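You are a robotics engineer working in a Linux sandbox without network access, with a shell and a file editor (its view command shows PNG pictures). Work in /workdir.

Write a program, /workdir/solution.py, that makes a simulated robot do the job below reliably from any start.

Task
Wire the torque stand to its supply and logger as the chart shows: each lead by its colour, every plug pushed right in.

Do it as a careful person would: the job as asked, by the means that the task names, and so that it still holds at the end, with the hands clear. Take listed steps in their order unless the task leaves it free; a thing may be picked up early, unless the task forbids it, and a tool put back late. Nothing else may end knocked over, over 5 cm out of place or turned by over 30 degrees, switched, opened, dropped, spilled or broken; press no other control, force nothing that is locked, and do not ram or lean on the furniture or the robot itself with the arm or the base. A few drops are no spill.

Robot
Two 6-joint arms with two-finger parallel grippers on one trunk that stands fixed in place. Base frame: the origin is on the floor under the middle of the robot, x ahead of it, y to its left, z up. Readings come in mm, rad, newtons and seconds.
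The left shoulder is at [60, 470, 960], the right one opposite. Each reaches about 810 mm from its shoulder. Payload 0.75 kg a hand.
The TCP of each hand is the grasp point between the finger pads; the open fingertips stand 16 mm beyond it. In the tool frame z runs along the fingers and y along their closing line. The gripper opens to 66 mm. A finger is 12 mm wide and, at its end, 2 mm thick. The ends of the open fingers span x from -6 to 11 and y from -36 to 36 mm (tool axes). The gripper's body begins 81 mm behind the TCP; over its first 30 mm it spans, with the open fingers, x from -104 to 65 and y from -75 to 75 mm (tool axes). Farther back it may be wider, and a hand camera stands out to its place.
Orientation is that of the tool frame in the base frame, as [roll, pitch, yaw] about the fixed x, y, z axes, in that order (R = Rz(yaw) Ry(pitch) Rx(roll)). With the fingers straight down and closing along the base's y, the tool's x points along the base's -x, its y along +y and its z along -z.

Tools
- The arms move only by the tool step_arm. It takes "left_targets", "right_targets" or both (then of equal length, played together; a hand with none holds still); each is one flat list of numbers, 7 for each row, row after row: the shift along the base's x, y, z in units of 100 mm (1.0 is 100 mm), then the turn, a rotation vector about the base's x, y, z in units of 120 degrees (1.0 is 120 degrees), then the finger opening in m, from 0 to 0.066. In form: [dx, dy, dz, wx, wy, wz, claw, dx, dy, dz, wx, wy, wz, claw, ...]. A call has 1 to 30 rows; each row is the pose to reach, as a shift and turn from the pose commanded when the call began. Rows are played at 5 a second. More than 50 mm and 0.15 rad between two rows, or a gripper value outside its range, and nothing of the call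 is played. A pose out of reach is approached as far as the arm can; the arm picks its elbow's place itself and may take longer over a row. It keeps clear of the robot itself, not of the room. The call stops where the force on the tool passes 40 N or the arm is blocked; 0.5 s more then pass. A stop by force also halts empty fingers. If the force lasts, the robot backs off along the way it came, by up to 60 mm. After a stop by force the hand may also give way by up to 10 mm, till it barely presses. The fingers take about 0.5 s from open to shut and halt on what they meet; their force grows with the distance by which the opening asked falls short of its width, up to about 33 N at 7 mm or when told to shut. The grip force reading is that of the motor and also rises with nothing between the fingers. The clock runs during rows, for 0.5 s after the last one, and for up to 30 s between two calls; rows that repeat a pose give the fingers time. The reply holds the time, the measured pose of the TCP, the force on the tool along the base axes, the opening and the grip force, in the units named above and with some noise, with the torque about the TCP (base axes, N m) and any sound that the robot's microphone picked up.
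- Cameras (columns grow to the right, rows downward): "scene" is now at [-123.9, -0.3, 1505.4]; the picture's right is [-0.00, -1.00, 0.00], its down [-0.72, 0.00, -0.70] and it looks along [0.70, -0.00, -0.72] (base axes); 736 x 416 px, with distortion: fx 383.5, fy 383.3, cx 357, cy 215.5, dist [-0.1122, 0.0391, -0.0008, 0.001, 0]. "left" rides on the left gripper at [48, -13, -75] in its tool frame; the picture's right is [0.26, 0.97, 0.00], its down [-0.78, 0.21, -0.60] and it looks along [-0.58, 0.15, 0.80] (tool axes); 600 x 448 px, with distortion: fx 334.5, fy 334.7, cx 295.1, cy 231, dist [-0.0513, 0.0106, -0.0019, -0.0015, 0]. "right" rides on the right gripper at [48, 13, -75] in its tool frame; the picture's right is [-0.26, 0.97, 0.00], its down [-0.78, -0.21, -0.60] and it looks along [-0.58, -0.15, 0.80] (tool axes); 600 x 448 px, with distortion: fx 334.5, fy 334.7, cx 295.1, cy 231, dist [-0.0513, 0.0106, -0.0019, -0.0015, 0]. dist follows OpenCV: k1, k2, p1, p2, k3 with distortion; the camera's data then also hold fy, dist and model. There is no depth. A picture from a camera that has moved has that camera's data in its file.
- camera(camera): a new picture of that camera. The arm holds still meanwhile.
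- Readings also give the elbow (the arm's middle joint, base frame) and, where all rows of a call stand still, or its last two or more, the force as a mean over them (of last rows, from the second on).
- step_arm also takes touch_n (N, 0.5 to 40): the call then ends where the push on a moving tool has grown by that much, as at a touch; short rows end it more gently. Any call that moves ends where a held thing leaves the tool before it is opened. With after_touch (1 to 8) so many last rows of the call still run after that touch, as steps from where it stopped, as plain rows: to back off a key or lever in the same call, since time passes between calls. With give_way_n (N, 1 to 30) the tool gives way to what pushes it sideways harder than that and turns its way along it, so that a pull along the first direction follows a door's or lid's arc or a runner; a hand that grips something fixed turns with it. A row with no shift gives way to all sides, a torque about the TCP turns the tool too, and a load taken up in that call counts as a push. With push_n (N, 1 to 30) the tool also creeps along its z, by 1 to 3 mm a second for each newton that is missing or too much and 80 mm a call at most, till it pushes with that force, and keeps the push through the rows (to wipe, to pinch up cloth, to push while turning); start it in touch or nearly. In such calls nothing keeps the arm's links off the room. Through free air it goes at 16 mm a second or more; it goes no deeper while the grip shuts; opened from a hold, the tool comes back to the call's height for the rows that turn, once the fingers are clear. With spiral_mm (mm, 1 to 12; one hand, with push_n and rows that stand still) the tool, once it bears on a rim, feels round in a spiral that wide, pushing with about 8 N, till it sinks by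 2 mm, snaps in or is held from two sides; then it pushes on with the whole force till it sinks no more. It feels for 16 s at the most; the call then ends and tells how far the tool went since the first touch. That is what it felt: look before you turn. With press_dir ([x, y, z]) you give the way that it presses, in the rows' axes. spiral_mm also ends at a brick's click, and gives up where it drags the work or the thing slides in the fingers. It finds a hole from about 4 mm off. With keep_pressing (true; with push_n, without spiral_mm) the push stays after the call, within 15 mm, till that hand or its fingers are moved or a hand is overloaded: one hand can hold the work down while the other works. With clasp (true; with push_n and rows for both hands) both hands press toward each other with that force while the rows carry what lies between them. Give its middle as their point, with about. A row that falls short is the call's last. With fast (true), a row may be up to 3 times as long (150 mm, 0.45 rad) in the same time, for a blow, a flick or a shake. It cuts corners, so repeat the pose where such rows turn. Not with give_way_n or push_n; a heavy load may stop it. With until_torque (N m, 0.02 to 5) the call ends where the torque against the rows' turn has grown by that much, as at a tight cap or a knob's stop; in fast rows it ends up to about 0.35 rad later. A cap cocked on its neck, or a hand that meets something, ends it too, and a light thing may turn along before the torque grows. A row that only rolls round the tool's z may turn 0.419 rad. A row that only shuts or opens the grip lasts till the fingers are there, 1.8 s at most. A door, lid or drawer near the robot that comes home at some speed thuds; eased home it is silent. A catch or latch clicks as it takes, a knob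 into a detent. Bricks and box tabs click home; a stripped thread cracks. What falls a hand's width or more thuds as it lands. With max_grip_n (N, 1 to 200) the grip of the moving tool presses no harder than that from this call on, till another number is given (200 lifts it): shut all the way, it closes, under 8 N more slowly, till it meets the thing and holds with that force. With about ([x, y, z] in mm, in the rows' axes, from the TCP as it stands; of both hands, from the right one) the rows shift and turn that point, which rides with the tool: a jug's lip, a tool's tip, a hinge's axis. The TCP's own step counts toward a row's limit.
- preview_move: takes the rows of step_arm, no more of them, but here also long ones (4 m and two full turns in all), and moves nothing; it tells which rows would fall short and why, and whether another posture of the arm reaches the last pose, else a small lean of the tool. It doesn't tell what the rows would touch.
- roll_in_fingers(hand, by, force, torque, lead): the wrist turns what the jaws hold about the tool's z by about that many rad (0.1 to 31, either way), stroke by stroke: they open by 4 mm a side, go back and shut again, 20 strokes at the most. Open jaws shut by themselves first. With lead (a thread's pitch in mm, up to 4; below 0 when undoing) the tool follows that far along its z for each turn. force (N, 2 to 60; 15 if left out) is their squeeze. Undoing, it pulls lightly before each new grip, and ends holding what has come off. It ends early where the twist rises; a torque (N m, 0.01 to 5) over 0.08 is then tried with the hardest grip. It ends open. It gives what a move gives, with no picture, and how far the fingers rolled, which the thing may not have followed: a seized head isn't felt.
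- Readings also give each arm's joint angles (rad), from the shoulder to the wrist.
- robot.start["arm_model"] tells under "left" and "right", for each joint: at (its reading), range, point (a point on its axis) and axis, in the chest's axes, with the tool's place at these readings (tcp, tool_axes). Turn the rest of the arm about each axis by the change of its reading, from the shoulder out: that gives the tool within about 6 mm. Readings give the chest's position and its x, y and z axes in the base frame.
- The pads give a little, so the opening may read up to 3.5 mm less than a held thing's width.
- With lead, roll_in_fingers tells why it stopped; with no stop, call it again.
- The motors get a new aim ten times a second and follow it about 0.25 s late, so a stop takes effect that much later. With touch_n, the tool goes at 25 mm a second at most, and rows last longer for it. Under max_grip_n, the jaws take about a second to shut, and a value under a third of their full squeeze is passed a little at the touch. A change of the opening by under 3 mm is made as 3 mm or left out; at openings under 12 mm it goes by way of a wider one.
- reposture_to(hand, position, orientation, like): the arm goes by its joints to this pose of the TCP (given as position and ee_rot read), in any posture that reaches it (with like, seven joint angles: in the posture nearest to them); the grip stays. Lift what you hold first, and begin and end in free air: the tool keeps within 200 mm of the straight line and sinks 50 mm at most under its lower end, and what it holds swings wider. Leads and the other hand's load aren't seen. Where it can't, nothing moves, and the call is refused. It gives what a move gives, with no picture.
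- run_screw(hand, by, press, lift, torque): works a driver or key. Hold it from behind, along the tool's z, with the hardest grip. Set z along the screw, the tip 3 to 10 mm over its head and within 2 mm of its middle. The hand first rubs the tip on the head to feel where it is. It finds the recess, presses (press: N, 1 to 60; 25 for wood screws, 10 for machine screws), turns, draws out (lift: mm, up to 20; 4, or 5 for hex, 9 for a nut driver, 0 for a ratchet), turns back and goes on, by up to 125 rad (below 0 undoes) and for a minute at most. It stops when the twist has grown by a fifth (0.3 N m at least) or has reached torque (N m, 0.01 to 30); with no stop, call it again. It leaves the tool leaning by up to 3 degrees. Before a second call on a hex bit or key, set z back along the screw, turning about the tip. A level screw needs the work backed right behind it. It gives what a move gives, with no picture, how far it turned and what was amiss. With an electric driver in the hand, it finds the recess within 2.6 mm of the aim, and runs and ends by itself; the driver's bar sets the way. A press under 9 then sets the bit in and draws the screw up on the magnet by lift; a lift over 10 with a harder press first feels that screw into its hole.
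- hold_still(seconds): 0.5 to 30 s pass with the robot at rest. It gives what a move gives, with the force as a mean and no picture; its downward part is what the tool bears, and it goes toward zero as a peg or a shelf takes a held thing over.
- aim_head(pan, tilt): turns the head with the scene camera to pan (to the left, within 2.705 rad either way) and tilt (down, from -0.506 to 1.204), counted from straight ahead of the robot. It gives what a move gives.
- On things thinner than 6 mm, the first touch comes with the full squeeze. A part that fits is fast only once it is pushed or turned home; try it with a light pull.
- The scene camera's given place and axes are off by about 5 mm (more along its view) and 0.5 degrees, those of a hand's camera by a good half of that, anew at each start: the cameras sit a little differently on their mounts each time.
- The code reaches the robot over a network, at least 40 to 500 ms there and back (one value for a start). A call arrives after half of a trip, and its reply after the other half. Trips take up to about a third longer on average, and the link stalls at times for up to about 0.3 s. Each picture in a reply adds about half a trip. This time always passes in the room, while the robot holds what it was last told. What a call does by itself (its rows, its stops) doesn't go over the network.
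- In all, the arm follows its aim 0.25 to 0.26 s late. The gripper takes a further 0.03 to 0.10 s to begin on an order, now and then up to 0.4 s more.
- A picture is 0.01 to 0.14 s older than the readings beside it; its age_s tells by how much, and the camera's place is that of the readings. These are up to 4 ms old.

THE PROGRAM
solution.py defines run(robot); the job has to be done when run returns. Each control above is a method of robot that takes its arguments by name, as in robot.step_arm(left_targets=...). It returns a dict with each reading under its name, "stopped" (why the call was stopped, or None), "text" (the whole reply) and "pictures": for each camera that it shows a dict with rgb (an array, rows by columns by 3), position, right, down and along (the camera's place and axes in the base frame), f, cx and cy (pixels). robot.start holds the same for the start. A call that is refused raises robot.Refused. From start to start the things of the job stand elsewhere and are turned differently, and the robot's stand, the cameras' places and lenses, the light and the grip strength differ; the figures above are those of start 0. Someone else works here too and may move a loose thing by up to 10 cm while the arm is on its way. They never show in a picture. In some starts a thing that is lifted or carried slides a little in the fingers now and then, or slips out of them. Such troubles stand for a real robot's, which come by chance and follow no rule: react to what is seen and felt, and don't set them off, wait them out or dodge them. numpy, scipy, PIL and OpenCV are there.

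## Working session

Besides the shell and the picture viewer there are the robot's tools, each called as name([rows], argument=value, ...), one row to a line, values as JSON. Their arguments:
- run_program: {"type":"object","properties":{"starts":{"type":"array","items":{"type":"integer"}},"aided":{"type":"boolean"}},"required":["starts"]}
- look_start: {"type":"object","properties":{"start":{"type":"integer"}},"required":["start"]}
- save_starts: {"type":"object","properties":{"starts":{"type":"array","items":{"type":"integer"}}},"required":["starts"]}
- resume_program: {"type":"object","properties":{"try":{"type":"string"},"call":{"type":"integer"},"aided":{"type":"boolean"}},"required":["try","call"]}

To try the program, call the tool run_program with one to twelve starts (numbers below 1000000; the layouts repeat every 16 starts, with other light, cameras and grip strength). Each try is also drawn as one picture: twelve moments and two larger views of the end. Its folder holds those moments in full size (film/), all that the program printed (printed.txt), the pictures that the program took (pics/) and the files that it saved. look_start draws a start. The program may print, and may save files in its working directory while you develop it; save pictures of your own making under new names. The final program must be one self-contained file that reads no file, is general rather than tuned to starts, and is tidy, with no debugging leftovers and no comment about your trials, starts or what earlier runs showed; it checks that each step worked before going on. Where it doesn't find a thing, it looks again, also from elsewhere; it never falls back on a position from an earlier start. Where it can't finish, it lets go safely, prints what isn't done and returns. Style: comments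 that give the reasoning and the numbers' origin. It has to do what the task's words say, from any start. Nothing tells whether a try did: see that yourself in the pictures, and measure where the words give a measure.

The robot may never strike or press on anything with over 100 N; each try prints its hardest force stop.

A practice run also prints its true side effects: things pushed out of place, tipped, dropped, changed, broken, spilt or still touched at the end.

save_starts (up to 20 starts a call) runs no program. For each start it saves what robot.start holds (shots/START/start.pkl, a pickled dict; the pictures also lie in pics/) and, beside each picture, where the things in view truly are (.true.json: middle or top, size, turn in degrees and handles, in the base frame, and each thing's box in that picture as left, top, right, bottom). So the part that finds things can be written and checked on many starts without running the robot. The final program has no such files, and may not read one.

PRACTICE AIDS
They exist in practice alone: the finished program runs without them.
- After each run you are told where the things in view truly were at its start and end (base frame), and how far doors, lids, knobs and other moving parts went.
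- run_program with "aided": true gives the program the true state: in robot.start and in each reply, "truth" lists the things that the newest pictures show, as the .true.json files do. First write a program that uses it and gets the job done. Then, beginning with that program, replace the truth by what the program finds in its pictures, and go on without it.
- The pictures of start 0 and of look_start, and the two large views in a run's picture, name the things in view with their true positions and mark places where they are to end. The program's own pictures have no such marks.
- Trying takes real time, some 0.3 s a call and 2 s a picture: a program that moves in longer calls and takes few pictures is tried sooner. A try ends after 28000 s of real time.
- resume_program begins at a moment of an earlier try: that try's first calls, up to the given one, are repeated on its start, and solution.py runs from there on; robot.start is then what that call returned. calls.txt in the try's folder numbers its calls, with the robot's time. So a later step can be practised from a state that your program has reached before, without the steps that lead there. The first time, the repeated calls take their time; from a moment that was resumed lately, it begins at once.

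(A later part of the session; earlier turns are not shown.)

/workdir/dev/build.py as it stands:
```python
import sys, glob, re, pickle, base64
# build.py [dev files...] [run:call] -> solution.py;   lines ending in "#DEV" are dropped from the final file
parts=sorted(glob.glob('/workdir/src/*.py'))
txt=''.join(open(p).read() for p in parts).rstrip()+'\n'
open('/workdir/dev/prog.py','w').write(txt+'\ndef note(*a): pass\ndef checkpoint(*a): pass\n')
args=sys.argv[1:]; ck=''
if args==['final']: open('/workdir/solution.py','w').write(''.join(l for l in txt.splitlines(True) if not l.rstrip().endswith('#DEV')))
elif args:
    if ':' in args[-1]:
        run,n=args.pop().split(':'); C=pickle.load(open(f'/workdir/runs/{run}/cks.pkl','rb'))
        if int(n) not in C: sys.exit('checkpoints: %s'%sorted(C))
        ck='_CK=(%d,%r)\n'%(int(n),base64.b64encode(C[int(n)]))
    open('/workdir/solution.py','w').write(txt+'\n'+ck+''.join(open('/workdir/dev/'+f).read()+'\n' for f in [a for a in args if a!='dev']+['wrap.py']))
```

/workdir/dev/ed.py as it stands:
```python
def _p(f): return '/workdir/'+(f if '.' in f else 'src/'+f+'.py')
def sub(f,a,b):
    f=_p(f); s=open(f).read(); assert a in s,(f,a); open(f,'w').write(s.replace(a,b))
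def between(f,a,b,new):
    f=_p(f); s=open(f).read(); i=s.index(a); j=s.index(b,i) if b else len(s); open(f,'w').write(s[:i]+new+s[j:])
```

```bash
cd /workdir; cat src/85_hand*
```

```text
# ---------------------------------------------------------------- taking and laying down a plug

HELD_WIDTH = 11.8           # what the opening reads on a plug's body, the pads giving a little


def holds(arm):
    return arm.claw == SHUT and abs(arm.width - HELD_WIDTH) < 1.5


def covering(view, colour, plug, length):
    """The colours of the other cords that lie on the first `length` mm of a plug."""
    spots = [(x, side * (2.5 if x > -BODY_LENGTH else 1.2), 4.0 if x > -BODY_LENGTH else 1.0)
             for x in np.arange(-length, 0, 1.5) for side in (-1, 0, 1)]
    rgb, mat = np.nan_to_num(view.sample(view.project(plug(spots)))), mat_brightness(view)
    foreign = likeness(rgb, colour, mat) < 0.3
    # Only what is far darker than the mat counts as black here, as the fingers shade the plug.
    return [other for other in CHART
            if np.sum(foreign & (likeness(rgb, other, mat / 2 if other == "black" else mat) > 0.7)) >= 6]


def landing(view, arm, colour, plug, grasp, room):
    """How far along a plug from the grip the fingers can come down without meeting a cord.

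    One picture doesn't tell how high a cord is, so all of the fingers' last 32 mm of way has to look free.
    """
    own = [plug(piece) for piece in plug_pieces(colour)] + fingers_in(view)
    swept = np.array(list(product((-5, 0, 5), (-14, -11, -8, -4, 0, 4, 8, 11, 14), np.arange(-32, 0, 5))))
    offsets = np.array([0, 6, -6, 12, -12, 18, -18, 24, -24, 30, -30])
    busy = clutter(view, np.array([grasp.on(plug @ Pose(offset * X))(swept) for offset in offsets]), own)
    note('landing', busy)  #DEV
    # Coming from the pin's side shoves a cord to the rear, where it does no harm.
    order = offsets[np.argsort(busy + 0.0006 * np.abs(offsets) + 0.02 * (offsets < 0))]
    return next((offset for offset in order if can_take(arm, grasp.on(plug @ Pose(offset * X)), room)), 0)


def sight_load(arm, colour):
    """Look how the plug sits in the fingers. Gives the picture."""
    if not holds(arm):
        raise Trouble(f"the {colour} plug is not between the fingers")
    view = arm.look()
    grip = arm.grip(view.q)
    before = grip @ arm.load
    # The outline tells distance and pitch badly, so both stay as they were unless the plug has clearly slid.
    fit = fit_plug(view, colour, before, [2.5, 1.5, 2.5, 0.03, 0.01, 0.02], held=True, keep_range=True)
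    moved = norm((body_middle(fit.pose) - body_middle(before)) @ grip.R[:, ::2])
    first = fit  #DEV
    if moved > 2 or fit.share < (0.3 if colour == "black" else 0.55):
        slid = max((fit_plug(view, colour, before @ Pose((slide - GRIP_AT, 0, 0), turn(Y * pitch)) @ Pose(GRIP_AT * X),
                             [2.5, 1.5, 0.6, 0.03, 0.1, 0.02], held=True)
                    for slide, pitch in product((0, -4, 4, -8, 8), (0, 0.2, -0.2, 0.4, -0.4))), key=lambda fit: fit.share)
        note('slid?', fit.share, slid.share, (before.inverse() @ slid.pose).p, np.degrees(turn_vector(before.R.T @ slid.pose.R)))  #DEV
        if slid.share > fit.share + 0.12:
            fit = slid
    d = before.inverse() @ fit.pose; note('load', d.p, np.degrees(turn_vector(d.R)), fit.share, 'SLID' * (fit is not first), arm.width)  #DEV
    if fit.share > 0.25:
        arm.load = grip.inverse() @ fit.pose
    return view


def hover_over(arm, grip, room):
    hover = grip @ Pose((0, 0, -HOVER))
    travel(arm, arm.joints_for(hover), room, 3, 40 if norm(hover.p - arm.grip().p) < 50 else 60)
    return arm.look()


def inspect(arm, plug, grasps, room):
    """Hover over a loose plug and correct its pose. Gives the picture and the best of the grasps."""
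    arm.claw = WIDE
    for _ in range(3):
        grasp = best_grasp(arm, plug.pose, grasps, room)
        if grasp is None:
            raise Trouble(f"the {arm.hand} hand can't get at the {plug.colour} plug")
        view = hover_over(arm, grasp.on(plug.pose), room)
        found = plug_from_hand(view, plug.colour, body_middle(plug.pose), 30, room.bench)
        if found is None:
            plug.doubt += 0.3
            raise Trouble(f"no {plug.colour} plug where one was seen")
        change, plug.pose = plug.pose.inverse() @ found, found
        note('hover', change.p, np.degrees(change.yaw), tuple(grasp))  #DEV
        if norm(change.p) < 15 and abs(change.yaw) < 0.25 and can_take(arm, grasp.on(found), room):
            return view, grasp
    raise Trouble(f"the {plug.colour} plug doesn't keep its place")


def pick(arm, colour, plug, grasp, view, room):
    """Take up the plug that the hand hovers over."""
    offset = landing(view, arm, colour, plug, grasp, room)
    arm.slide(grasp.on(plug @ Pose(offset * X)) @ Pose((0, 0, -24)))
    view = arm.look()
    fit = fit_lying(view, colour, plug, 2)
    note('near', fit.pose.p - plug.p, fit.share, 'z', body_middle(fit.pose)[2] - room.bench, 'offset', offset)  #DEV
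    if fit.share < 0.15:
        raise Trouble(f"the {colour} plug has moved")
    plug = lying(fit.pose, view, room.bench)

    # Down beside the plug, and from a landing elsewhere along it, which shoves a crossing cord aside.
    opening = NARROW + 0.01 * abs(grasp.skew)
    arm.set_claw(opening)
    for spot in [plug @ Pose(offset * X), plug][:1 + bool(offset)]:
        if arm.feel(grasp.on(spot, opening * 1000).shifted(2 * Z)) > 5:
            raise Trouble(f"something is in the way beside the {colour} plug")
    arm.slide(grasp.on(plug, opening * 1000), learn=0.0)
    note('down', arm.grip().p - grasp.on(plug, opening * 1000).p, arm.force)  #DEV
    if abs(grasp.roll) > 0.2:
        # A rolled hand can go deeper once its lower finger has come in.
        arm.set_claw(0.016)
        arm.slide(grasp.on(plug, 16), learn=0.0)
    shut_on(arm, colour, plug, grasp)
    down = arm.grip()
    arm.slide(down @ Pose((0, 0, -45)), learn=0.0)
    view = sight_load(arm, colour)
    if covering(view, colour, arm.grip(view.q) @ arm.load, 22):
        arm.feel(down)
        let_go(arm)
        raise Trouble(f"a cord came up with the {colour} plug")


def shut_on(arm, colour, plug, grasp):
    arm.set_claw(SHUT)
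    note('shut', arm.width)  #DEV
    if not holds(arm):
        raise Trouble(f"the fingers missed the {colour} plug or caught a cord with it")
    arm.load = Pose(arm.grip().inverse()(plug(-GRIP_AT * X)) * [1, 0, 1], grasp.load.R) @ Pose(GRIP_AT * X)


def let_go(arm):
    """Open, and draw the fingers back along themselves."""
    arm.relax()
    arm.set_claw(WIDE)
    arm.load = None
    arm.slide(arm.grip() @ Pose((0, 0, -35)), learn=0.0)


def put_down(arm, grip, room):
    travel(arm, arm.joints_for(grip @ Pose((0, 0, -HOVER))), room, 3)
    arm.slide(grip @ Pose((0, 0, -22)))
    arm.feel(grip)
    let_go(arm)


def draw_cord(arm, colour, spot, grasp, pull, room):
    """Pinch a cord where the grip of a plug at `spot` would be, and draw it over the bench."""
    arm.claw = WIDE
    spot = cord_from_hand(hover_over(arm, grasp.on(spot), room), colour, spot, room.bench)
    grip = grasp.on(spot, WIDE * 1000)
    if not can_take(arm, grip, room):
        raise Trouble(f"the {arm.hand} hand can't get at the {colour} cord")
    arm.slide(grip @ Pose((0, 0, -24)))
    arm.feel(grip.shifted(Z))
    arm.set_claw(SHUT)
    note('cord', arm.width)  #DEV
    # Lifted on the way, it comes over other cords and over the bench's edge. A cord that is stuck stops the hand.
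    for part, lift in ((0.1, 25), (0.5, 50), (1.0, 8)):
        if arm.feel(grip.shifted(part * pull + lift * Z)) > 8:
            break
    let_go(arm)


# ---------------------------------------------------------------- plugging in


def panel_shift(view, name, room, hidden=()):
    """How far the marks round a socket lie from where the calibration has them."""
    box = SOCKETS[name][0]
    local = room.boxes[box].inverse()
    known = panel_points(BOXES[box].marks)
    known = known[np.abs(known[:, 1] - local(room.socket(name).p)[1]) < 45]
    # A mark that the plug covers in part has a false middle.
    for piece in hidden:
        known = known[~inside(view.project(room.boxes[box](known)), view.project(piece), 12)]
    marks = dark_marks(view)
    if not len(marks) or not len(known):
        return np.zeros(3)
    eye, rays = local(view.pose.p), view.rays(marks) @ local.R.T
    seen = eye - rays * (eye[0] / np.maximum(rays[:, :1], 1e-3))
    distance, index = cKDTree(seen).query(known)
    shifts = (seen[index] - known)[distance < 3]
    note('marks', *shifts[:, 1:])  #DEV
    return room.boxes[box].R @ np.median(shifts, 0) if len(shifts) else np.zeros(3)


class Insertion:
    """A held plug and its socket. Places are the pin tip's, in the socket's frame: depth, left and up."""

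    def __init__(self, arm, colour, name, roll, room):
        self.arm, self.colour, self.name, self.roll, self.room = arm, colour, name, roll, room
        self.socket, self.pin = room.socket(name), PINS[colour][0]

    def grip(self, *place):
        return pin_at(self.socket @ Pose(place), 0, self.colour, self.roll) @ self.arm.load.inverse()

    @property
    def tip(self):
        return (self.socket.inverse() @ self.arm.grip() @ self.arm.load)(self.pin * X)

    def press(self, force, aside):
        done = self.arm.press(self.grip(self.tip[0], *aside), self.socket.p, force * self.socket.R[:, 0])
        note('press', force, self.tip, self.arm.force, self.arm.width)  #DEV
        return done and self.arm.width > 3

    def touch(self, aside):
        """Set the pin lightly against the panel. A run-up has all joints moving before it gets there. Gives the depth."""
        for depth, learn in ((-13, 0.15), (-8.5, 0.3), (-4, 0.3), (1.2, 0.0)):
            self.arm.slide(self.grip(depth, *aside), learn)
            note('step', depth, self.tip, self.arm.force)  #DEV
        for _ in range(4):
            before = self.tip[0]
            if not self.press(7, aside) or self.tip[0] < before + 0.5 or self.tip[0] > 3 > norm(aside):
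                break
        return self.tip[0]

    def back_off(self, depth):
        self.arm.relax()
        self.arm.slide(self.arm.grip().shifted((depth - self.tip[0]) * self.socket.R[:, 0]), learn=0.0)

    def line_up(self):
        """Look at plug and socket together, and feel the panel beside the socket."""
        arm, beside = self.arm, (-6.0 * self.arm.side, 0.0)
        arm.slide(self.grip(-18, *beside))
        view = sight_load(arm, self.colour)
        hidden = [(arm.grip(view.q) @ arm.load)(piece) for piece in plug_pieces(self.colour)[:3]]
        self.socket = self.room.socket(self.name).shifted(panel_shift(view, self.name, self.room, hidden))
        # The camera tells the ray to the pin well, but not how far along it the pin is; the touch does.
        error = self.touch(beside) - 0.2
        note('RANGE', error)  #DEV
        ray = arm.load(self.pin * X) - (arm.tips.inverse() @ arm.mount).p
        arm.load = arm.load.shifted(-ray * error / (ray @ arm.load.R[:, 0]))

    def push_home(self, aside):
        """Push harder step by step, and once more after the socket's snap. Tells whether the pin has gone in."""
        self.arm.sounds, force = "", 8
        for _ in range(12):
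            home = "snap" in self.arm.sounds
            # A socket takes up to 25 N and the joints' friction some more, but the robot backs off at a reading of 40.
            force = min(force + 3 * (norm(self.arm.force) < 35), 35)
            went_on = self.press(force, aside)
            depth, off = self.tip[0], norm(self.tip[1:] - aside)
            # On the rim, or once the plug turns or slides in the fingers, more force would gain nothing.
            if home or not went_on or off > 3.5 or depth > self.pin + 1.5 or (force >= 14 and depth < 1.6):
                break
        return "snap" in self.arm.sounds or (depth > self.pin / 2 and off < 3.5)

    def run(self):
        travel(self.arm, self.arm.joints_for(self.grip(-STAND_OFF, 0, 0)), self.room, 3)
        for _ in range(2):
            sight_load(self.arm, self.colour)
            self.line_up()
            # Where the hole may be. Its height is the less sure, and a miss rules out a millimetre round it.
            places = grid(np.arange(-2, 2.1, 0.25), np.arange(-4, 4.1, 0.25))
            chance = 1 / (1 + (places[:, 0] / 0.7) ** 2 + (places[:, 1] / 1.3) ** 2) ** 2
            covered = np.linalg.norm(places[:, None] - places, axis=2) < 1.0
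            for _ in range(5):
                self.back_off(-16)
                aside = places[(covered @ chance).argmax()]
                depth, tried = self.touch(aside), self.tip[1:]
                if depth > 0.5 and self.push_home(tried if depth > 1.5 else aside):
                    return
                note('MISS', aside, tried)  #DEV
                chance *= 0.05 + ramp(np.linalg.norm(places - tried, axis=1), 0.8, 1.6)
                if self.tip[0] > 3 or not holds(self.arm):
                    break
            self.back_off(-32)
        raise Trouble(f"the {self.colour} plug doesn't go into {self.name}")


def press_from_behind(arm, colour, name, gap, room):
    """Push on a plug that stands off its panel. On the cone the fingers bear on the body's back and can't slide."""
    load = Pose(PLUGGING_GRASPS[0].load((BODY_LENGTH + 9 - GRIP_AT) * X), PLUGGING_GRASPS[0].load.R)     # 7 mm of finger, 2 spare
    roll = roll_to_plug(arm, load, colour, name, room) or 0.0
    plug = pin_at(room.socket(name), PINS[colour][0] - gap, colour, roll)
    grip = plug @ load.inverse()
    arm.slide(grip @ Pose((0, 0, -22)))
    if arm.feel(grip) > 5:
        raise Trouble(f"something is in the way behind the {colour} plug")
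    arm.set_claw(SHUT)
    note('behind', arm.width)  #DEV
    arm.load = arm.grip().inverse() @ plug
    if arm.width > 3:
        Insertion(arm, colour, name, roll, room).push_home((0, 0))
    let_go(arm)


def is_empty(view, name, room):
    """Whether the hole of a socket shows."""
    return any(norm(mark - view.project(room.socket(name).p)) < 4 for mark in dark_marks(view))


def seat_gap(view, colour, name, room):
    """The gap between the panel and the body of the plug in a socket, as far as it shows; None if the socket is empty."""
    home = pin_at(room.socket(name), PINS[colour][0], colour, 0.0)
    fit = max((fit_plug(view, colour, home @ Pose(-gap * X, turn(X * roll)), [2, 0.5, 0.5, 0.2, 0.04, 0.04], reaches=(5, 3, 2, 1.5))
               for gap in (0, 3, 6, 9) for roll in (0.0, 0.4)), key=lambda fit: fit.share)
    gap = -home.inverse()(fit.pose.p)[0]
    note('seat', name, gap, fit.share)  #DEV
    if fit.share > 0.2:
        return max(gap, 0.0)
    hole = view.project(room.socket(name).p)
    return None if any(norm(mark - hole) < 4 for mark in dark_marks(view)) else 0.0
```

```bash
cd /workdir; cat src/70_plugs* src/75_cords*
```

```text
# ---------------------------------------------------------------- seeing plugs

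# A plug's frame lies in the middle of its body's front face, with x along the pin. The body is an
# octagon, and a cone leads from it to the cord. The sizes were fitted to close pictures.
BODY_WIDTH, BODY_LENGTH, PLUG_LENGTH = 13.0, 27.0, 39.5
CONE_RADII = (4.4, 2.8)
CORD_RADIUS = 2.0
PINS = {"red": (10.0, 2.0), "blue": (10.0, 2.0),              # length and radius
        "black": (14.0, 1.3), "yellow": (14.0, 1.3), "white": (14.0, 1.3)}


def prism(sides, *rings):
    """The corners of a body of rings (x, radius) round the x axis, with a flat side down."""
    angles = (np.arange(sides) + 0.5) * 2 * np.pi / sides
    return np.array([(x, radius * np.sin(a), radius * np.cos(a)) for x, radius in rings for a in angles])


def plug_pieces(colour):
    """Body, cone, pin and the first stretch of cord."""
    corner, (length, radius) = BODY_WIDTH / 2 / np.cos(np.pi / 8), PINS[colour]
    return [prism(8, (0, corner), (-BODY_LENGTH, corner)),
            prism(24, (-BODY_LENGTH, CONE_RADII[0]), (-PLUG_LENGTH, CONE_RADII[1])),
            prism(16, (0, radius), (length - 1, radius), (length, radius - 1)),
            prism(12, (-PLUG_LENGTH, CORD_RADIUS + 0.2), (-PLUG_LENGTH - 12, CORD_RADIUS + 1))]


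def finger_pieces(opening):
    """The last 36 mm of the left and the right finger in the grip frame, as fitted to their outlines."""
    finger = np.array([(-5, 0, 0), (5, 0, 0), (-5, 1.64, 0), (5, 1.64, 0),
                       (-17, 3.27, -36), (-17, 3.67, -36), (12.4, 3.67, -36), (12.4, 17.1, -36)])
    return [(finger + Y * opening / 2) * [1, side, 1] for side in (1, -1)]


def ramp(value, low, high):
    return np.clip((value - low) / (high - low), 0, 1)


def greenness(rgb):
    """How much a colour looks like the bench's mat, from 0 to 1."""
    r, g, b = np.moveaxis(rgb + 4, -1, 0)
    return ramp(g / r, 1.15, 1.35) * ramp(g / b, 1.03, 1.15)


def likeness(rgb, colour, mat):
    """How much each pixel looks like a plug of this colour, from 0 to 1; `mat` is the mat's brightness."""
    r, g, b = np.moveaxis(rgb + 6, -1, 0)
    top, least = np.maximum(np.maximum(r, g), b), np.minimum(np.minimum(r, g), b)
    if colour == "red":
        return ramp(r / np.maximum(g, b), 1.3, 2.0)
    if colour == "blue":
        return ramp(b / r, 1.4, 2.0) * ramp(b / g, 1.05, 1.35)
    if colour == "yellow":
        return ramp(g / b, 1.6, 2.3) * ramp(r / g, 0.8, 1.0) * ramp(g / r, 0.5, 0.65)
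    if colour == "white":
        return ramp(least / top, 0.6, 0.75) * ramp(top / mat, 0.6, 0.9)
    return (1 - greenness(rgb)) * ramp(least / top, 0.45, 0.6) * (1 - ramp(top / mat, 0.6, 0.9))


def mat_brightness(view):
    green = view.rgb[::4, ::4][greenness(view.rgb[::4, ::4]) > 0.9]
    return float(np.percentile(green[:, 1], 65)) if len(green) > 50 else 110.0


def inside(pixels, corners, margin):
    """Which pixels lie within `margin` of the convex hull of some corners."""
    hull = cv2.convexHull(np.float32(corners))
    return np.array([cv2.pointPolygonTest(hull, (float(x), float(y)), True) > -margin for x, y in pixels], bool)


def outline(view, pieces, used, covers=(), gap=2.0):
    """Points along the joint outline of convex pieces.

    Gives each point as weights of all the pieces' corners, and its outward normal in the picture.
    `covers` are further pieces that may hide the outline.
    """
    corners = [view.project(piece) for piece in list(pieces) + list(covers)]
    first = np.cumsum([0] + [len(piece) for piece in pieces])
    weights, normals = [], []
    for k in used:
        a = cv2.convexHull(np.float32(corners[k]), returnPoints=False).ravel()
        b = np.roll(a, -1)
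        edges = corners[k][b] - corners[k][a]
        lengths = np.linalg.norm(edges, axis=1) + 1e-9
        ends = np.cumsum(lengths)
        along = np.arange(gap / 2, ends[-1], gap)
        edge = np.searchsorted(ends, along)
        part = 1 - (ends[edge] - along) / lengths[edge]
        pixels = corners[k][a[edge]] + part[:, None] * edges[edge]
        free = np.ones(len(along), bool)
        for m, other in enumerate(corners):
            if m != k:
                free &= ~inside(pixels, other, 2.0)
        weight = np.zeros((len(along), first[-1]))
        weight[np.arange(len(along)), first[k] + a[edge]] = 1 - part
        weight[np.arange(len(along)), first[k] + b[edge]] = part
        normal = edges[edge, ::-1] * [1, -1] / lengths[edge, None]
        normal *= np.sign(((pixels - corners[k].mean(0)) * normal).sum(1))[:, None]
        weights.append(weight[free])
        normals.append(normal[free])
    return np.vstack(weights), np.vstack(normals)


def find_edges(view, pixels, normals, reach, belongs):
    """Where along each normal a thing ends, to a fraction of a pixel; nan where no such edge shows.

    `belongs` tells of colours how much they look like the thing.
    """
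    if not len(pixels):
        return np.zeros(0)
    steps = np.arange(-reach - 3, reach + 3.01, 0.5)
    profile = view.sample(pixels[:, None] + steps[:, None] * normals[:, None])
    windows = np.lib.stride_tricks.sliding_window_view(np.nan_to_num(profile), 13, axis=1)
    own, beyond = windows[..., :3].mean(-1), windows[..., -3:].mean(-1)
    # The best place is where the thing's colour ends and the colour changes fastest.
    drop = belongs(own) - belongs(beyond)
    change = np.linalg.norm(windows[..., 4] - windows[..., 8], axis=-1)
    best = (ramp(drop, 0.2, 0.6) * change * (1 - 0.3 * (steps[6:-6] / reach) ** 2)).argmax(1)
    pick = np.arange(len(pixels)), best
    contrast = own[pick] - beyond[pick]
    # A blurred edge mixes two colours: summing the thing's share over the window tells where it lies.
    share = np.einsum("ncs,nc->ns", windows[pick] - beyond[pick][..., None], contrast)
    share /= (contrast ** 2).sum(1)[:, None] + 1e-6
    offset = (share[:, 2:-2].sum(1) - 4.5) / 2
    good = ((drop[pick] > 0.35) & (np.linalg.norm(contrast, axis=1) > 14) & (np.abs(offset) < 1)
            & np.isfinite(profile).all((1, 2)))
    return np.where(good, steps[6:-6][best] + offset, np.nan)


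Fit = namedtuple("Fit", "pose share")


def fit_outline(view, pieces, used, belongs, pose, spread, covers, reaches, keep_range):
    """Refine a pose until the pieces' outline lies on the picture's edges.

    `spread` is how far the pose may be off, as three shifts and three turns in its own axes. The outline
    tells the distance only by its size, and dark things look thin; `keep_range` leaves the distance as it is.
    Gives the pose and the share of the outline that was found there.
    """
    corners, spread, values = np.vstack(pieces), np.array(spread, float), np.zeros(6)
    middle = pieces[0].mean(0)
    ray = middle - pose.inverse()(view.pose.p)
    farther = np.r_[ray, np.cross(middle, ray)] / norm(ray) * spread
    prior = np.eye(6) + keep_range * np.outer(farther, farther) / 0.1 ** 2
    for reach in reaches:
        now = pose @ nudge(values * spread)
        weights, normals = outline(view, [now(piece) for piece in pieces], used, covers)
        points = weights @ corners
        pixels = view.project(now(points))
        found = find_edges(view, pixels, normals, reach, belongs)
        ok = np.isfinite(found)
        if ok.sum() < 12:
            return Fit(pose, 0.0)
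        edges = pixels[ok] + found[ok, None] * normals[ok]

        def misses(values):
            return ((view.project((pose @ nudge(values * spread))(points[ok])) - edges) * normals[ok]).sum(1)

        for _ in range(6):
            miss = misses(values)
            J = np.array([(misses(values + step) - miss) / 1e-3 for step in np.eye(6) * 1e-3]).T
            # Neighbouring points err alike, so each counts as if it were a pixel off; far ones count less.
            weight = 1 / (1 + (miss / (0.25 * reach)) ** 2)
            values = values - np.linalg.solve((J.T * weight) @ J + prior, (J.T * weight) @ miss + prior @ values)
    share = np.sum(np.abs(misses(values)) < 0.8) / len(pixels)
    return Fit(pose @ nudge(values * spread), float(share))


def fingers_in(view):
    return [view.arm.grip(view.q)(piece) for piece in finger_pieces(view.width)]


def fit_plug(view, colour, pose, spread, held=False, reaches=(8, 4, 2, 1.5), keep_range=False):
    mat = mat_brightness(view)

    def plastic(rgb):
        return likeness(rgb, colour, mat)

    # Of a held plug, only the finger on the camera's side hides a part.
    covers = fingers_in(view)
    if held:
        covers = [covers[int(view.arm.mount.p[1] < 0)]]
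    # The pin mirrors its surroundings, so only body and cone are fitted.
    return fit_outline(view, plug_pieces(colour), (0, 1), plastic, pose, spread, covers, reaches, keep_range)


# What speaks for a plug at a place, as (x, y, weight) in its frame: its colour on body, cone and cord,
# and none of it beside and ahead. Seen at a slant the body looks wider, hence the room round it.
PLUG_PATTERN = np.array(
    [(x, y, 1 / 12) for x in (-3, -10, -17, -24) for y in (-4, 0, 4)] + [(x, 0, 0.1) for x in (-33, -40, -48)]
    + [(x, side * y, -0.09) for x, y in ((-3, 12), (-13, 12), (-24, 12), (-38, 8), (-48, 8)) for side in (1, -1)]
    + [(x, y, -0.1) for x, y in ((10, 5), (10, -5), (14, 0), (21, 0), (27, 0))])

# How each colour differs from the mat in the head's pictures, in units of the mat's green.
FAR_COLOURS = {"red": (1.6, -0.6, -0.35), "blue": (0.0, 0.05, 1.4), "yellow": (2.2, 1.35, -0.15), "white": (1.9, 1.45, 1.7)}

Sighting = namedtuple("Sighting", "pose score")


def far_likeness(view, colour, cord=False):
    """The share of a colour in each pixel, and of a pin's glint. From the head both mix with the mat."""
    green = np.float32(greenness(view.rgb) > 0.9)
    cover = cv2.GaussianBlur(green, (0, 0), 7) + 1e-4
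    mat = cv2.GaussianBlur(view.rgb * green[..., None], (0, 0), 7) / cover[..., None] + 1
    change = (view.rgb - mat) / mat[..., 1:2]
    shares, agreements = {}, {}
    for which, difference in FAR_COLOURS.items():
        wanted = np.minimum(difference, np.maximum(235 - mat, 20) / mat[..., 1:2])      # bright things saturate
        size = np.linalg.norm(wanted, axis=2)
        shares[which] = (change * wanted).sum(2) / size ** 2
        agreements[which] = shares[which] * size / (np.linalg.norm(change, axis=2) + 1e-3)
    best = np.max(list(agreements.values()), 0)
    if colour == "black":
        # A thin cord or a shadow is dark too, but keeps some of the mat's green.
        lost = 1 - (view.rgb[..., 1] - view.rgb[..., 0]) / np.maximum(mat[..., 1] - mat[..., 0], 1)
        share = (ramp(lost + 0.2 * cord, 0.35, 0.9) * ramp(-change[..., 1], 0.1, 0.3) * (1 - ramp(change[..., 0], 0.15, 0.35))
                 * (1 - ramp(agreements["blue"], 0.0, 0.3)))
    else:
        # A cord is under two pixels wide, so its colour is the weaker and less pure.
        share = np.clip(shares[colour] * (1 + cord), 0, 1.1) * ramp(best + 0.25 * cord, 0.8, 0.93) * (agreements[colour] == best)
    glint = ramp(np.minimum(change[..., 0], change[..., 2] + 0.1), 0.05, 0.5)
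    return np.float32(np.where(cover > 0.15, share, np.nan)), np.float32(glint)


def search_plugs(view, chance, places, height, glint=None):
    """The likeliest plugs at some places on a level plane, best first. `chance` is the picture's likeness."""
    places = np.c_[places, np.full(len(places), height)]
    likely = view.sample(view.project(places), chance) > 0.45
    places = places[likely][::1 + likely.sum() // 2500]
    if not len(places):
        return []

    def seen(image, spots, yaw, unknown):
        spots = np.c_[np.add(spots, [BODY_LENGTH / 2, 0]), np.zeros(len(spots))] @ turn(Z * yaw).T
        return np.nan_to_num(view.sample(view.project(places[:, None] + spots), image), nan=unknown)

    yaws = np.radians(np.arange(-180, 180, 6))
    scores = np.array([seen(chance, PLUG_PATTERN[:, :2], yaw, 0.4) @ PLUG_PATTERN[:, 2] for yaw in yaws])
    if glint is not None:
        scores += [0.4 * np.maximum(seen(glint, [(8, 0), (11, 0), (9, 7), (9, -7)], yaw, 0) @ [0.5, 0.5, -0.5, -0.5], 0)
                   for yaw in yaws]
    score, yaw, found = scores.max(0), yaws[scores.argmax(0)], []
    while len(found) < 5 and score.max() > 0.3:
        i = score.argmax()
        found.append(Sighting(flat_pose(*places[i], yaw[i]) @ Pose((BODY_LENGTH / 2, 0, 0)), float(score[i])))
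        score[block_distance(found[-1].pose.inverse()(places), (-40, 0, 0), (5, 0, 0)) < 12] = 0
    return found


STRIP = grid(np.arange(-BENCH_FRONT, -12, 2.0), np.arange(-560, 560, 2.0))      # from the bench's edge to the panels


def plugs_from_head(view, colour, room):
    """The plugs of a colour that lie before the panels."""
    chance, glint = far_likeness(view, colour)
    for name in CHART[colour]:
        if name in room.filled:
            corners = view.project(room.socket(name)(np.vstack(plug_pieces(colour))))
            cv2.fillConvexPoly(chance, np.int32(cv2.convexHull(np.float32(corners)) + 0.5), 0.0)
    places = room.row(np.c_[STRIP, np.zeros(len(STRIP))])[:, :2]
    return search_plugs(view, chance, places, room.bench + BODY_WIDTH / 2, glint if colour == "black" else None)


def near_likeness(view, colour):
    """A hand picture's likeness to a colour. What the fingers hide is unknown; they go on as a fan out of the picture."""
    chance = np.float32(likeness(view.rgb, colour, mat_brightness(view)))
    for piece in fingers_in(view):
        corners = view.project(piece)
        cv2.fillConvexPoly(chance, np.int32(cv2.convexHull(np.float32(
            np.vstack([corners, 4 * corners[4:] - 3 * corners[:4].mean(0)])))), np.nan)
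    return chance


def fit_lying(view, colour, pose, error):
    """Fit a plug on the bench. Black merges with its own shadow, so its outline says nothing of its height."""
    return fit_plug(view, colour, pose, [error, error, 0.6 * error, 0.2, 0.01 if colour == "black" else 0.06, 0.035 * error],
                    reaches=(12, 8, 4, 2, 1.5)[error < 3:], keep_range=colour == "black")


def plug_from_hand(view, colour, near, radius, bench):
    """The pose of the plug nearest to a place, or None if there is none within some distance."""
    places = grid(*[np.arange(-radius, radius + 1, 1.75)] * 2)
    places = places[np.linalg.norm(places, axis=1) <= radius] + near[:2]
    found = []
    for seen in search_plugs(view, near_likeness(view, colour), places, bench + BODY_WIDTH / 2)[:3]:
        fit = fit_lying(view, colour, seen.pose, 4)
        if seen.score > 0.55 and fit.share > 0.15 and seen.score + fit.share > 1.15:
            found.append(lying(fit.pose, view, bench))
    return min(found, key=lambda plug: norm(body_middle(plug)[:2] - near[:2]), default=None)


def body_middle(plug):
    return plug((-BODY_LENGTH / 2, 0, 0))


def lying(plug, view, bench):
    """A fitted plug, level and at the bench's distance; only one that is clearly higher lies on a cord."""
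    middle, height = body_middle(plug), bench + BODY_WIDTH / 2
    if middle[2] < height + 1.8:
        middle = middle + (middle - view.pose.p) * (height - middle[2]) / (middle[2] - view.pose.p[2])
    return flat_pose(*middle, plug.yaw) @ Pose((BODY_LENGTH / 2, 0, 0))


# ---------------------------------------------------------------- seeing cords


def cord_from_head(view, colour, row):
    """The places on the bench where the head sees a lead, and the lengths of the short steps between them."""
    places = row(np.c_[STRIP, np.full(len(STRIP), CORD_RADIUS)])[(STRIP[:, 0] > 8 - BENCH_FRONT) & (STRIP[:, 0] < -16)]
    places = places[view.sample(view.project(places), far_likeness(view, colour, cord=True)[0]) > 0.3][::2]
    tree = cKDTree(places)
    # A step may bridge another cord or plug that lies on this one.
    return places, tree.sparse_distance_matrix(tree, 18.0).tocsr()


def along_cord(places, steps, start):
    """How far each place is from the one nearest to `start`, along the cord; -1 where there is no way."""
    lengths = dijkstra(steps, indices=np.linalg.norm(places[:, :2] - start[:2], axis=1).argmin())
    return np.where(np.isfinite(lengths), lengths, -1.0)


def cord_spot(middle, direction, bench):
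    """The pose of a plug whose grip would be at this place of a cord."""
    return flat_pose(*middle[:2], bench + BODY_WIDTH / 2, np.arctan2(direction[1], direction[0])) @ Pose(GRIP_AT * X)


def cord_from_hand(view, colour, spot, bench):
    """The spot on a cord nearest to where the head saw it."""
    aim = spot(-GRIP_AT * X)
    places = grid(*[np.arange(-36, 37, 1.0)] * 2) + aim[:2]
    chance = view.sample(view.project(np.c_[places, np.full(len(places), bench + CORD_RADIUS)]), near_likeness(view, colour))
    places = places[chance > 0.6]
    if len(places) < 40:
        raise Trouble(f"no {colour} cord where one was seen")
    near = places[np.linalg.norm(places - places[np.linalg.norm(places - aim[:2], axis=1).argmin()], axis=1) < 11]
    direction = np.linalg.svd(near - near.mean(0), full_matrices=False)[2][0]
    return cord_spot(near.mean(0), direction if direction @ spot.R[:2, 0] > 0 else -direction, bench)
```

```bash
cd /workdir; cat src/45_clear* ; cat dev/wrap.py dev/sm.sh dev/heads.py; ls runs | tail -20
```

```text
# ---------------------------------------------------------------- keeping clear


def hand_points(opening):
    """Points on the hand's outside, in the grip frame, for a finger opening in mm.

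    The figures are those of the robot's description, and for the fingers those of side views from the other hand.
    """
    half = opening / 2
    slabs = [(0, -5, 5, half + 2), (-18, -12, 10, half + 10), (-36, -18, 13, half + 18),           # fingers
             (-70, -29, 22, half + 27),
             (-97, -26, 20, 75), (-127, -26, 20, 75),                                              # rail
             (-82, 28, 52, 36), (-112, 35, 68, 36),                                                # camera
             (-112, -108, -60, 26), (-170, -108, 30, 35)]                                          # bracket
    return np.array([(x, y, z) for z, x0, x1, wide in slabs
                     for x in (x0, (x0 + x1) / 2, x1) for y in np.linspace(-wide, wide, 5)])


def block_distance(points, low, high):
    """How far each point is outside a block; below 0 inside it."""
    out = np.maximum(np.subtract(low, points), np.subtract(points, high))
    return np.linalg.norm(np.maximum(out, 0), axis=1) + np.minimum(out.max(1), 0)


class Room:
    """Where the boxes stand and which sockets are filled: all that the hands have to keep clear of."""

    def __init__(self, boxes):
        self.boxes = boxes
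        self.filled = {}            # socket: colour

    @property
    def row(self):
        return self.boxes[1]

    @property
    def bench(self):
        return self.row.p[2]

    def socket(self, name):
        box, mark = SOCKETS[name]
        return self.boxes[box] @ Pose(panel_points(BOXES[box].marks[mark])[0])

    def clearance(self, points, but=None):
        """The least distance of some points from the robot's stand, the boxes, the chart and the plugs that are in."""
        # The robot keeps its hands off its base plate and shoulders by its readings, so these are drawn 10 mm larger.
        mirrored = np.c_[points[:, 0], np.abs(points[:, 1]), points[:, 2]]
        blocks = [(mirrored, (-500, -1, 0), (183, 900, 846)), (mirrored, (-500, 370, 0), (165, 570, 1000))]
        for box, pose in zip(BOXES, self.boxes):
            local = pose.inverse()(points)
            blocks.append((local, (0, -box.half_width, -50), (BOX_DEPTH, box.half_width, box.height)))
            if box.name == "STAND":
                blocks += [(local, (35, -115, -50), (150, 115, 150)), (local, (150, -330, -50), (400, 330, 500))]
        blocks += [(self.socket(name).inverse()(points), (-48, -7, -14), (0, 7, 7)) for name in self.filled if name != but]
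        return min(block_distance(*block).min() for block in blocks)


def way_is_clear(arm, postures, room, margin, floor):
    """Whether the hand and its plug keep `margin` from everything and `floor` over the bench between the postures."""
    points = hand_points(max(arm.width, arm.claw * 1000))
    if arm.load is not None:
        points = np.vstack([points, arm.load([(14, 0, 0), (-40, 0, 0)])])
    for a, b in zip(postures, postures[1:]):
        for part in np.linspace(0, 1, int(np.abs(b - a).max() / 0.06) + 3)[1:-1]:
            hand = arm.grip(a + part * (b - a))(points)
            if room.clearance(hand) < margin or hand[:, 2].min() < room.bench + floor:
                return False
    return True


def travel(arm, goal, room, margin=10.0, floor=60.0):
    """Go to a posture by the joints: directly if that is clear, else by places farther back and higher.

    The usual floor keeps the fingers over the cords that hang from the sockets.
    """

    def withdrawn(q, back, up):
        return arm.joints_for(arm.grip(q).shifted(up * Z - back * room.row.R[:, 0]), q) if back or up else q

    for back, up in ((0, 0), (0, 30), (25, 30), (0, 70), (45, 60), (0, 120), (30, 120), (70, 110), (0, 180), (30, 180)):
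        between = [withdrawn(q, back, up) for q in (arm.q, goal)]
        if all(q is not None for q in between) and way_is_clear(arm, between, room, margin, floor):
            return arm.move(between + [goal] if back or up else [goal])
    raise Trouble(f"no clear way for the {arm.hand} arm")


def park(arm, room):
    travel(arm, arm.parking, room)
    arm.settle_command()

import pickle as _pk, time as _tm, traceback as _tb, builtins as _bi, io as _io, base64 as _b64, zlib as _zl, copyreg as _cr
_out=[]; _log=[]; _base=[0]; _cks={}
def note(*a): _out.append('[%d] '%(len(_log)-1+_base[0])+" ".join(np.array2string(x,precision=2,suppress_small=True,max_line_width=200) if isinstance(x,np.ndarray) else '%.2f'%x if isinstance(x,(float,np.floating)) else str(x) for x in a))
class _Enough(BaseException): pass
def print(*a):
    note('PRINT',*a)
    if 'again' not in str(a): _bi.print(*a)
    elif sum('again' in l for l in _out)>=_MAXT: raise _Enough()
_MAXT=globals().get("_MAXT",9)
class _P(_pk.Pickler):
    def persistent_id(s,o):
        if isinstance(o,_Proxy): return 'robot'
        if isinstance(o,type) and globals().get(o.__name__) is o and o.__module__==Pose.__module__: return o.__name__
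        if isinstance(o,np.ndarray) and o.size>100000: return 'none'
def checkpoint(job,tag=''):
    f=_io.BytesIO(); _P(f).dump(job); n=len(_log)-1+_base[0]; _cks[n]=_zl.compress(f.getvalue()); _log[-1][2]['ck']=tag
def restore(robot,blob=None):
    class U(_pk.Unpickler):
        def persistent_load(s,k): return robot if k=='robot' else None if k=='none' else globals()[k]
    return U(_io.BytesIO(_zl.decompress(blob or _b64.b64decode(_CK[1])))).load()
class _Proxy:
    def __init__(s, robot): s._r=robot; s.start=robot.start; s.Refused=robot.Refused; _log.append(('start',None,robot.start)); s.last=robot.start
    def __getattr__(s, name):
        def f(**kw):
            if len(_log)>1200: raise _Enough()
            r=getattr(s._r,name)(**kw); s.last=r
            k=dict(r)
            if k.get('pictures'): k['pictures']={c:{**p,'rgb':None} for c,p in k['pictures'].items()}
            _log.append((name,kw,k))
            if r.get('stopped'): note('STOPPED',r['stopped'][:150])
            for l in r.get('text','').split('\n'):
                if any(w in l for w in ('sound','click','thud','heard','microphone','snap','out of reach')): note('TEXT',l[:200])
            return r
        return f
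_run=run
def run(robot):
    t=_tm.time()
    if '_CK' in globals(): _base[0]=_CK[0]
    try: _run(_Proxy(robot))
    except _Enough: _bi.print('dev: stopped after troubles')
    except Exception: note(_tb.format_exc()); _bi.print(_tb.format_exc()[-600:])
    finally:
        note('real',_tm.time()-t,'cpu',_tm.process_time())
        _pk.dump(_log,open('log.pkl','wb')); _pk.dump(_cks,open('cks.pkl','wb')); open('out.txt','w').write('\n'.join(_out)+'\n')
#!/bin/bash
# sm.sh RUNNUMBER [starts]: short story of each try
r=$1; shift; ds=$(ls -d /workdir/runs/${r}_start*); [ $# -gt 0 ] && ds=$(for s in $@; do echo /workdir/runs/${r}_start$s; done)
for d in $ds; do python3 - $d <<'P'
import sys,re
d=sys.argv[1]; o=d.split('/')[-1]+':'
for l in open(d+'/out.txt'):
    w=l.split()
    if len(w)<2: continue
    if w[1]=='==': o+='\n  '+w[0]+' '+' '.join(w[2:]).replace('[ ','[').replace(' 6.5]',']').replace('. ',' ').replace('.00','') if w[2]=='fetch' else ' %s%s%s'%(w[0],w[2][:3],w[3][0].upper())
    elif 'snap' in l: o+='+'
    elif w[1]=='MISS': o+='m'
    elif w[1]=='rest': o+='~'
    elif 'SLID' in l: o+='s'
    elif w[1]=='STOPPED' and 'as much as was asked' not in l: o+=' STOP'+w[0]
    elif w[1]=='PRINT': o+=' «'+' '.join(w[2:]).replace('; looking again','')+'»'
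    elif w[1]=='Traceback': o+=' CRASH'
    elif w[1]=='seat' and float(w[-2])>2.8: o+=' gap'+w[0]+w[-2]
print(o)
P
done
import sys; from ck import *
# heads.py cols run [run...] : the head's pictures, drawn as seen from above
cols=int(sys.argv[1]); ims=[]
for a in sys.argv[2:]:
    run,*rg=a.split(':'); R=Run(run); lo,hi=map(int,rg[0].split('-')) if rg else (0,9999)
    for i in R.cams:
        if R.L[i][1]['camera']=='scene' and i>=R.C[0] and lo<=i<=hi:
            job,v=R.at(i); s=1.6; xs=np.arange(90,-260,-s); ys=np.arange(500,-500,-s)
            P=np.stack([*np.meshgrid(xs,ys,indexing='ij'),np.full((len(xs),len(ys)),5.)],-1)
            im=np.clip(np.nan_to_num(v.sample(v.project(job.room.row(P))))[...,::-1]*1.2,0,255).astype(np.uint8).copy()
            cv2.putText(im,f'{run[4:]} {i}',(3,14),0,.5,(0,255,255),1); ims.append(im)
sheet(ims,cols)
014_start9
015_start0
016_start0
017_start0
018_start0
019_start0
019_start12
019_start8
020_start0
020_start1
020_start12
020_start8
021_start0
021_start1
021_start12
021_start5
021_start6
021_start8
022_start0
023_start4
```

```bash
cd /workdir; cp -r src bak/src4; cat > /tmp/e.py <<'E'
from ed import *
between('85_hand','def is_empty','def seat_gap','')
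E
cd dev; PYTHONPATH=$PYTHONPATH:. python3 /tmp/e.py; cd ..; tail -32 src/85_hand.py | head -22; python3 dev/build.py dev; python3 -c "import solution"
```

```text
            self.back_off(-32)
        raise Trouble(f"the {self.colour} plug doesn't go into {self.name}")


def press_from_behind(arm, colour, name, gap, room):
    """Push on a plug that stands off its panel. On the cone the fingers bear on the body's back and can't slide."""
    load = Pose(PLUGGING_GRASPS[0].load((BODY_LENGTH + 9 - GRIP_AT) * X), PLUGGING_GRASPS[0].load.R)     # 7 mm of finger, 2 spare
    roll = roll_to_plug(arm, load, colour, name, room) or 0.0
    plug = pin_at(room.socket(name), PINS[colour][0] - gap, colour, roll)
    grip = plug @ load.inverse()
    arm.slide(grip @ Pose((0, 0, -22)))
    if arm.feel(grip) > 5:
        raise Trouble(f"something is in the way behind the {colour} plug")
    arm.set_claw(SHUT)
    note('behind', arm.width)  #DEV
    arm.load = arm.grip().inverse() @ plug
    if arm.width > 3:
        Insertion(arm, colour, name, roll, room).push_home((0, 0))
    let_go(arm)


def seat_gap(view, colour, name, room):
```

run_program(starts=[2,3,7,9,10])

```text
start 2: the program ran to its end; ended at 1284 s after 691 calls; force stops 0; side effects: none; picture: runs/024_start2/film.png
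truly, at the start (base frame, mm): red lead middle [326.0, 432.0, 742.0]; red plug middle [354.0, 302.0, 746.0], turned 21.0 degrees; red plug middle [390.0, 316.0, 746.0], turned 21.0 degrees; blue lead middle [502.0, 446.0, 743.0]; blue plug middle [456.0, 318.0, 746.0], turned -17.0 degrees; blue plug middle [493.0, 307.0, 746.0], turned -17.0 degrees; black lead middle [433.0, 69.0, 742.0]; black plug middle [441.0, 220.0, 746.0], turned 16.0 degrees; black plug middle [478.0, 230.0, 746.0], turned 16.0 degrees; yellow lead middle [481.0, -124.0, 743.0]; yellow plug middle [435.0, -4.0, 746.0], turned 15.0 degrees; yellow plug middle [471.0, 6.0, 746.0], turned 15.0 degrees; white lead middle [349.0, -260.0, 743.0]; white plug middle [365.0, -127.0, 746.0], turned -15.0 degrees; white plug middle [402.0, -137.0, 746.0], turned -15.0 degrees
truly, at the end (base frame, mm): red lead middle [406.0, 270.0, 762.0]; red plug middle [509.0, 180.0, 781.0], turned 93.0 degrees; red plug middle [509.0, 420.0, 782.0], turned 91.0 degrees; blue lead middle [390.0, 244.0, 758.0]; blue plug middle [510.0, 127.0, 782.0], turned 90.0 degrees; blue plug middle [509.0, 360.0, 782.0], turned 91.0 degrees; black lead middle [486.0, 120.0, 775.0]; black plug middle [512.0, 300.0, 782.0], turned -90.0 degrees; black plug middle [512.0, -100.0, 782.0], turned -90.0 degrees; yellow lead middle [395.0, -75.0, 757.0]; yellow plug middle [512.0, 19.0, 782.0], turned -89.0 degrees; yellow plug middle [512.0, -160.0, 782.0], turned -90.0 degrees; white lead middle [406.0, -74.0, 762.0]; white plug middle [512.0, 73.0, 782.0], turned -89.0 degrees; white plug middle [512.0, -220.0, 782.0], turned -90.0 degrees
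all five leads are wired

start 3: the program ran to its end; ended at 1857 s after 994 calls; force stops 2, the hardest at 52 N; side effects: none; picture: runs/024_start3/film.png
truly, at the start (base frame, mm): red lead middle [294.0, 325.0, 743.0]; red plug middle [299.0, 193.0, 746.0], turned 10.0 degrees; red plug middle [336.0, 199.0, 746.0], turned 10.0 degrees; blue lead middle [399.0, 145.0, 743.0]; blue plug middle [383.0, 8.0, 746.0], turned 1.0 degrees; blue plug middle [421.0, 9.0, 746.0], turned 1.0 degrees; black lead middle [368.0, -94.0, 742.0]; black plug middle [295.0, 57.0, 746.0], turned 19.0 degrees; black plug middle [330.0, 69.0, 746.0], turned 19.0 degrees; yellow lead middle [451.0, -307.0, 743.0]; yellow plug middle [407.0, -194.0, 747.0], turned 30.0 degrees; yellow plug middle [448.0, -176.0, 746.0], turned 28.0 degrees; white lead middle [252.0, -433.0, 730.0]; white plug middle [301.0, -309.0, 747.0], turned -33.0 degrees; white plug middle [333.0, -330.0, 746.0], turned -34.0 degrees
truly, at the end (base frame, mm): red lead middle [367.0, 154.0, 772.0]; red plug middle [459.0, 31.0, 781.0], turned 90.0 degrees; red plug middle [459.0, 270.0, 782.0], turned 91.0 degrees; blue lead middle [410.0, 111.0, 776.0]; blue plug middle [459.0, -23.0, 782.0], turned 89.0 degrees; blue plug middle [459.0, 210.0, 782.0], turned 90.0 degrees; black lead middle [436.0, -112.0, 782.0]; black plug middle [462.0, 149.0, 782.0], turned -88.0 degrees; black plug middle [462.0, -250.0, 782.0], turned -91.0 degrees; yellow lead middle [346.0, -215.0, 757.0]; yellow plug middle [459.0, -131.0, 783.0], turned -88.0 degrees; yellow plug middle [462.0, -309.0, 782.0], turned -92.0 degrees; white lead middle [357.0, -222.0, 761.0]; white plug middle [462.0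, -77.0, 782.0], turned -91.0 degrees; white plug middle [462.0, -370.0, 782.0], turned -91.0 degrees
dev: stopped after troubles

start 7: the program ran to its end; ended at 970 s after 582 calls; force stops 0; side effects: none; picture: runs/024_start7/film.png
truly, at the start (base frame, mm): red lead middle [255.0, 450.0, 743.0]; red plug middle [272.0, 319.0, 746.0], turned 16.0 degrees; red plug middle [309.0, 329.0, 746.0], turned 16.0 degrees; blue lead middle [384.0, 332.0, 743.0]; blue plug middle [342.0, 202.0, 746.0], turned -10.0 degrees; blue plug middle [379.0, 195.0, 746.0], turned -10.0 degrees; black lead middle [286.0, 12.0, 742.0]; black plug middle [264.0, 173.0, 746.0], turned 11.0 degrees; black plug middle [302.0, 181.0, 746.0], turned 11.0 degrees; yellow lead middle [394.0, -141.0, 743.0]; yellow plug middle [342.0, -33.0, 746.0], turned 35.0 degrees; yellow plug middle [373.0, -11.0, 746.0], turned 35.0 degrees; white lead middle [316.0, -330.0, 743.0]; white plug middle [276.0, -202.0, 746.0], turned 9.0 degrees; white plug middle [314.0, -196.0, 746.0], turned 9.0 degrees
truly, at the end (base frame, mm): red lead middle [346.0, 210.0, 773.0]; red plug middle [408.0, 131.0, 782.0], turned 89.0 degrees; red plug middle [409.0, 370.0, 782.0], turned 91.0 degrees; blue lead middle [289.0, 192.0, 757.0]; blue plug middle [409.0, 77.0, 781.0], turned 91.0 degrees; blue plug middle [409.0, 310.0, 781.0], turned 91.0 degrees; black lead middle [327.0, 135.0, 754.0]; black plug middle [412.0, 250.0, 782.0], turned -90.0 degrees; black plug middle [269.0, 56.0, 747.0], turned 95.0 degrees; yellow lead middle [294.0, -113.0, 759.0]; yellow plug middle [412.0, -31.0, 782.0], turned -90.0 degrees; yellow plug middle [412.0, -210.0, 782.0], turned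 -90.0 degrees; white lead middle [306.0, -123.0, 764.0]; white plug middle [412.0, 23.0, 782.0], turned -89.0 degrees; white plug middle [412.0, -270.0, 782.0], turned -90.0 degrees
dev: stopped after troubles

start 9: the program ran to its end; ended at 1089 s after 603 calls; force stops 0; side effects: none; picture: runs/024_start9/film.png
truly, at the start (base frame, mm): red lead middle [345.0, 442.0, 743.0]; red plug middle [301.0, 318.0, 746.0], turned -11.0 degrees; red plug middle [338.0, 310.0, 746.0], turned -11.0 degrees; blue lead middle [442.0, 356.0, 743.0]; blue plug middle [416.0, 222.0, 746.0], turned -3.0 degrees; blue plug middle [453.0, 219.0, 746.0], turned -3.0 degrees; black lead middle [331.0, -16.0, 742.0]; black plug middle [350.0, 149.0, 746.0], turned -10.0 degrees; black plug middle [388.0, 143.0, 746.0], turned -10.0 degrees; yellow lead middle [442.0, -222.0, 743.0]; yellow plug middle [394.0, -104.0, 746.0], turned 18.0 degrees; yellow plug middle [430.0, -92.0, 746.0], turned 18.0 degrees; white lead middle [339.0, -293.0, 743.0]; white plug middle [298.0, -165.0, 746.0], turned 10.0 degrees; white plug middle [335.0, -158.0, 746.0], turned 10.0 degrees
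truly, at the end (base frame, mm): red lead middle [345.0, 293.0, 759.0]; red plug middle [459.0, 181.0, 781.0], turned 90.0 degrees; red plug middle [459.0, 420.0, 782.0], turned 91.0 degrees; blue lead middle [352.0, 244.0, 757.0]; blue plug middle [459.0, 127.0, 782.0], turned 89.0 degrees; blue plug middle [459.0, 360.0, 782.0], turned 90.0 degrees; black lead middle [343.0, 119.0, 758.0]; black plug middle [462.0, 300.0, 782.0], turned -90.0 degrees; black plug middle [462.0, -100.0, 782.0], turned -90.0 degrees; yellow lead middle [344.0, -67.0, 759.0]; yellow plug middle [462.0, 19.0, 782.0], turned -90.0 degrees; yellow plug middle [462.0, -160.0, 782.0], turned -90.0 degrees; white lead middle [356.0, -73.0, 763.0]; white plug middle [462.0, 73.0, 782.0], turned -89.0 degrees; white plug middle [462.0, -220.0, 782.0], turned -90.0 degrees
all five leads are wired

start 10: the program ran to its end; ended at 760 s after 494 calls; force stops 0; side effects: none; picture: runs/024_start10/film.png
truly, at the start (base frame, mm): red lead middle [371.0, 368.0, 743.0]; red plug middle [313.0, 248.0, 746.0], turned -17.0 degrees; red plug middle [350.0, 237.0, 746.0], turned -17.0 degrees; blue lead middle [432.0, 192.0, 743.0]; blue plug middle [407.0, 57.0, 746.0], turned -2.0 degrees; blue plug middle [445.0, 55.0, 746.0], turned -2.0 degrees; black lead middle [247.0, -91.0, 717.0]; black plug middle [327.0, 47.0, 747.0], turned -35.0 degrees; black plug middle [356.0, 24.0, 746.0], turned -40.0 degrees; yellow lead middle [340.0, -174.0, 743.0]; yellow plug middle [381.0, -51.0, 746.0], turned -27.0 degrees; yellow plug middle [415.0, -68.0, 746.0], turned -27.0 degrees; white lead middle [337.0, -412.0, 743.0]; white plug middle [315.0, -280.0, 746.0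], turned 1.0 degrees; white plug middle [353.0, -279.0, 746.0], turned 1.0 degrees
truly, at the end (base frame, mm): red lead middle [345.0, 202.0, 759.0]; red plug middle [459.0, 81.0, 781.0], turned 90.0 degrees; red plug middle [459.0, 320.0, 782.0], turned 90.0 degrees; blue lead middle [415.0, 161.0, 769.0]; blue plug middle [459.0, 27.0, 782.0], turned 90.0 degrees; blue plug middle [460.0, 260.0, 782.0], turned 90.0 degrees; black lead middle [347.0, -23.0, 757.0]; black plug middle [462.0, 200.0, 782.0], turned -90.0 degrees; black plug middle [462.0, -200.0, 782.0], turned -89.0 degrees; yellow lead middle [348.0, -160.0, 758.0]; yellow plug middle [462.0, -81.0, 782.0], turned -90.0 degrees; yellow plug middle [462.0, -260.0, 782.0], turned -91.0 degrees; white lead middle [356.0, -173.0, 764.0]; white plug middle [462.0, -27.0, 782.0], turned -90.0 degrees; white plug middle [462.0, -320.0, 782.0], turned -90.0 degrees
all five leads are wired
```

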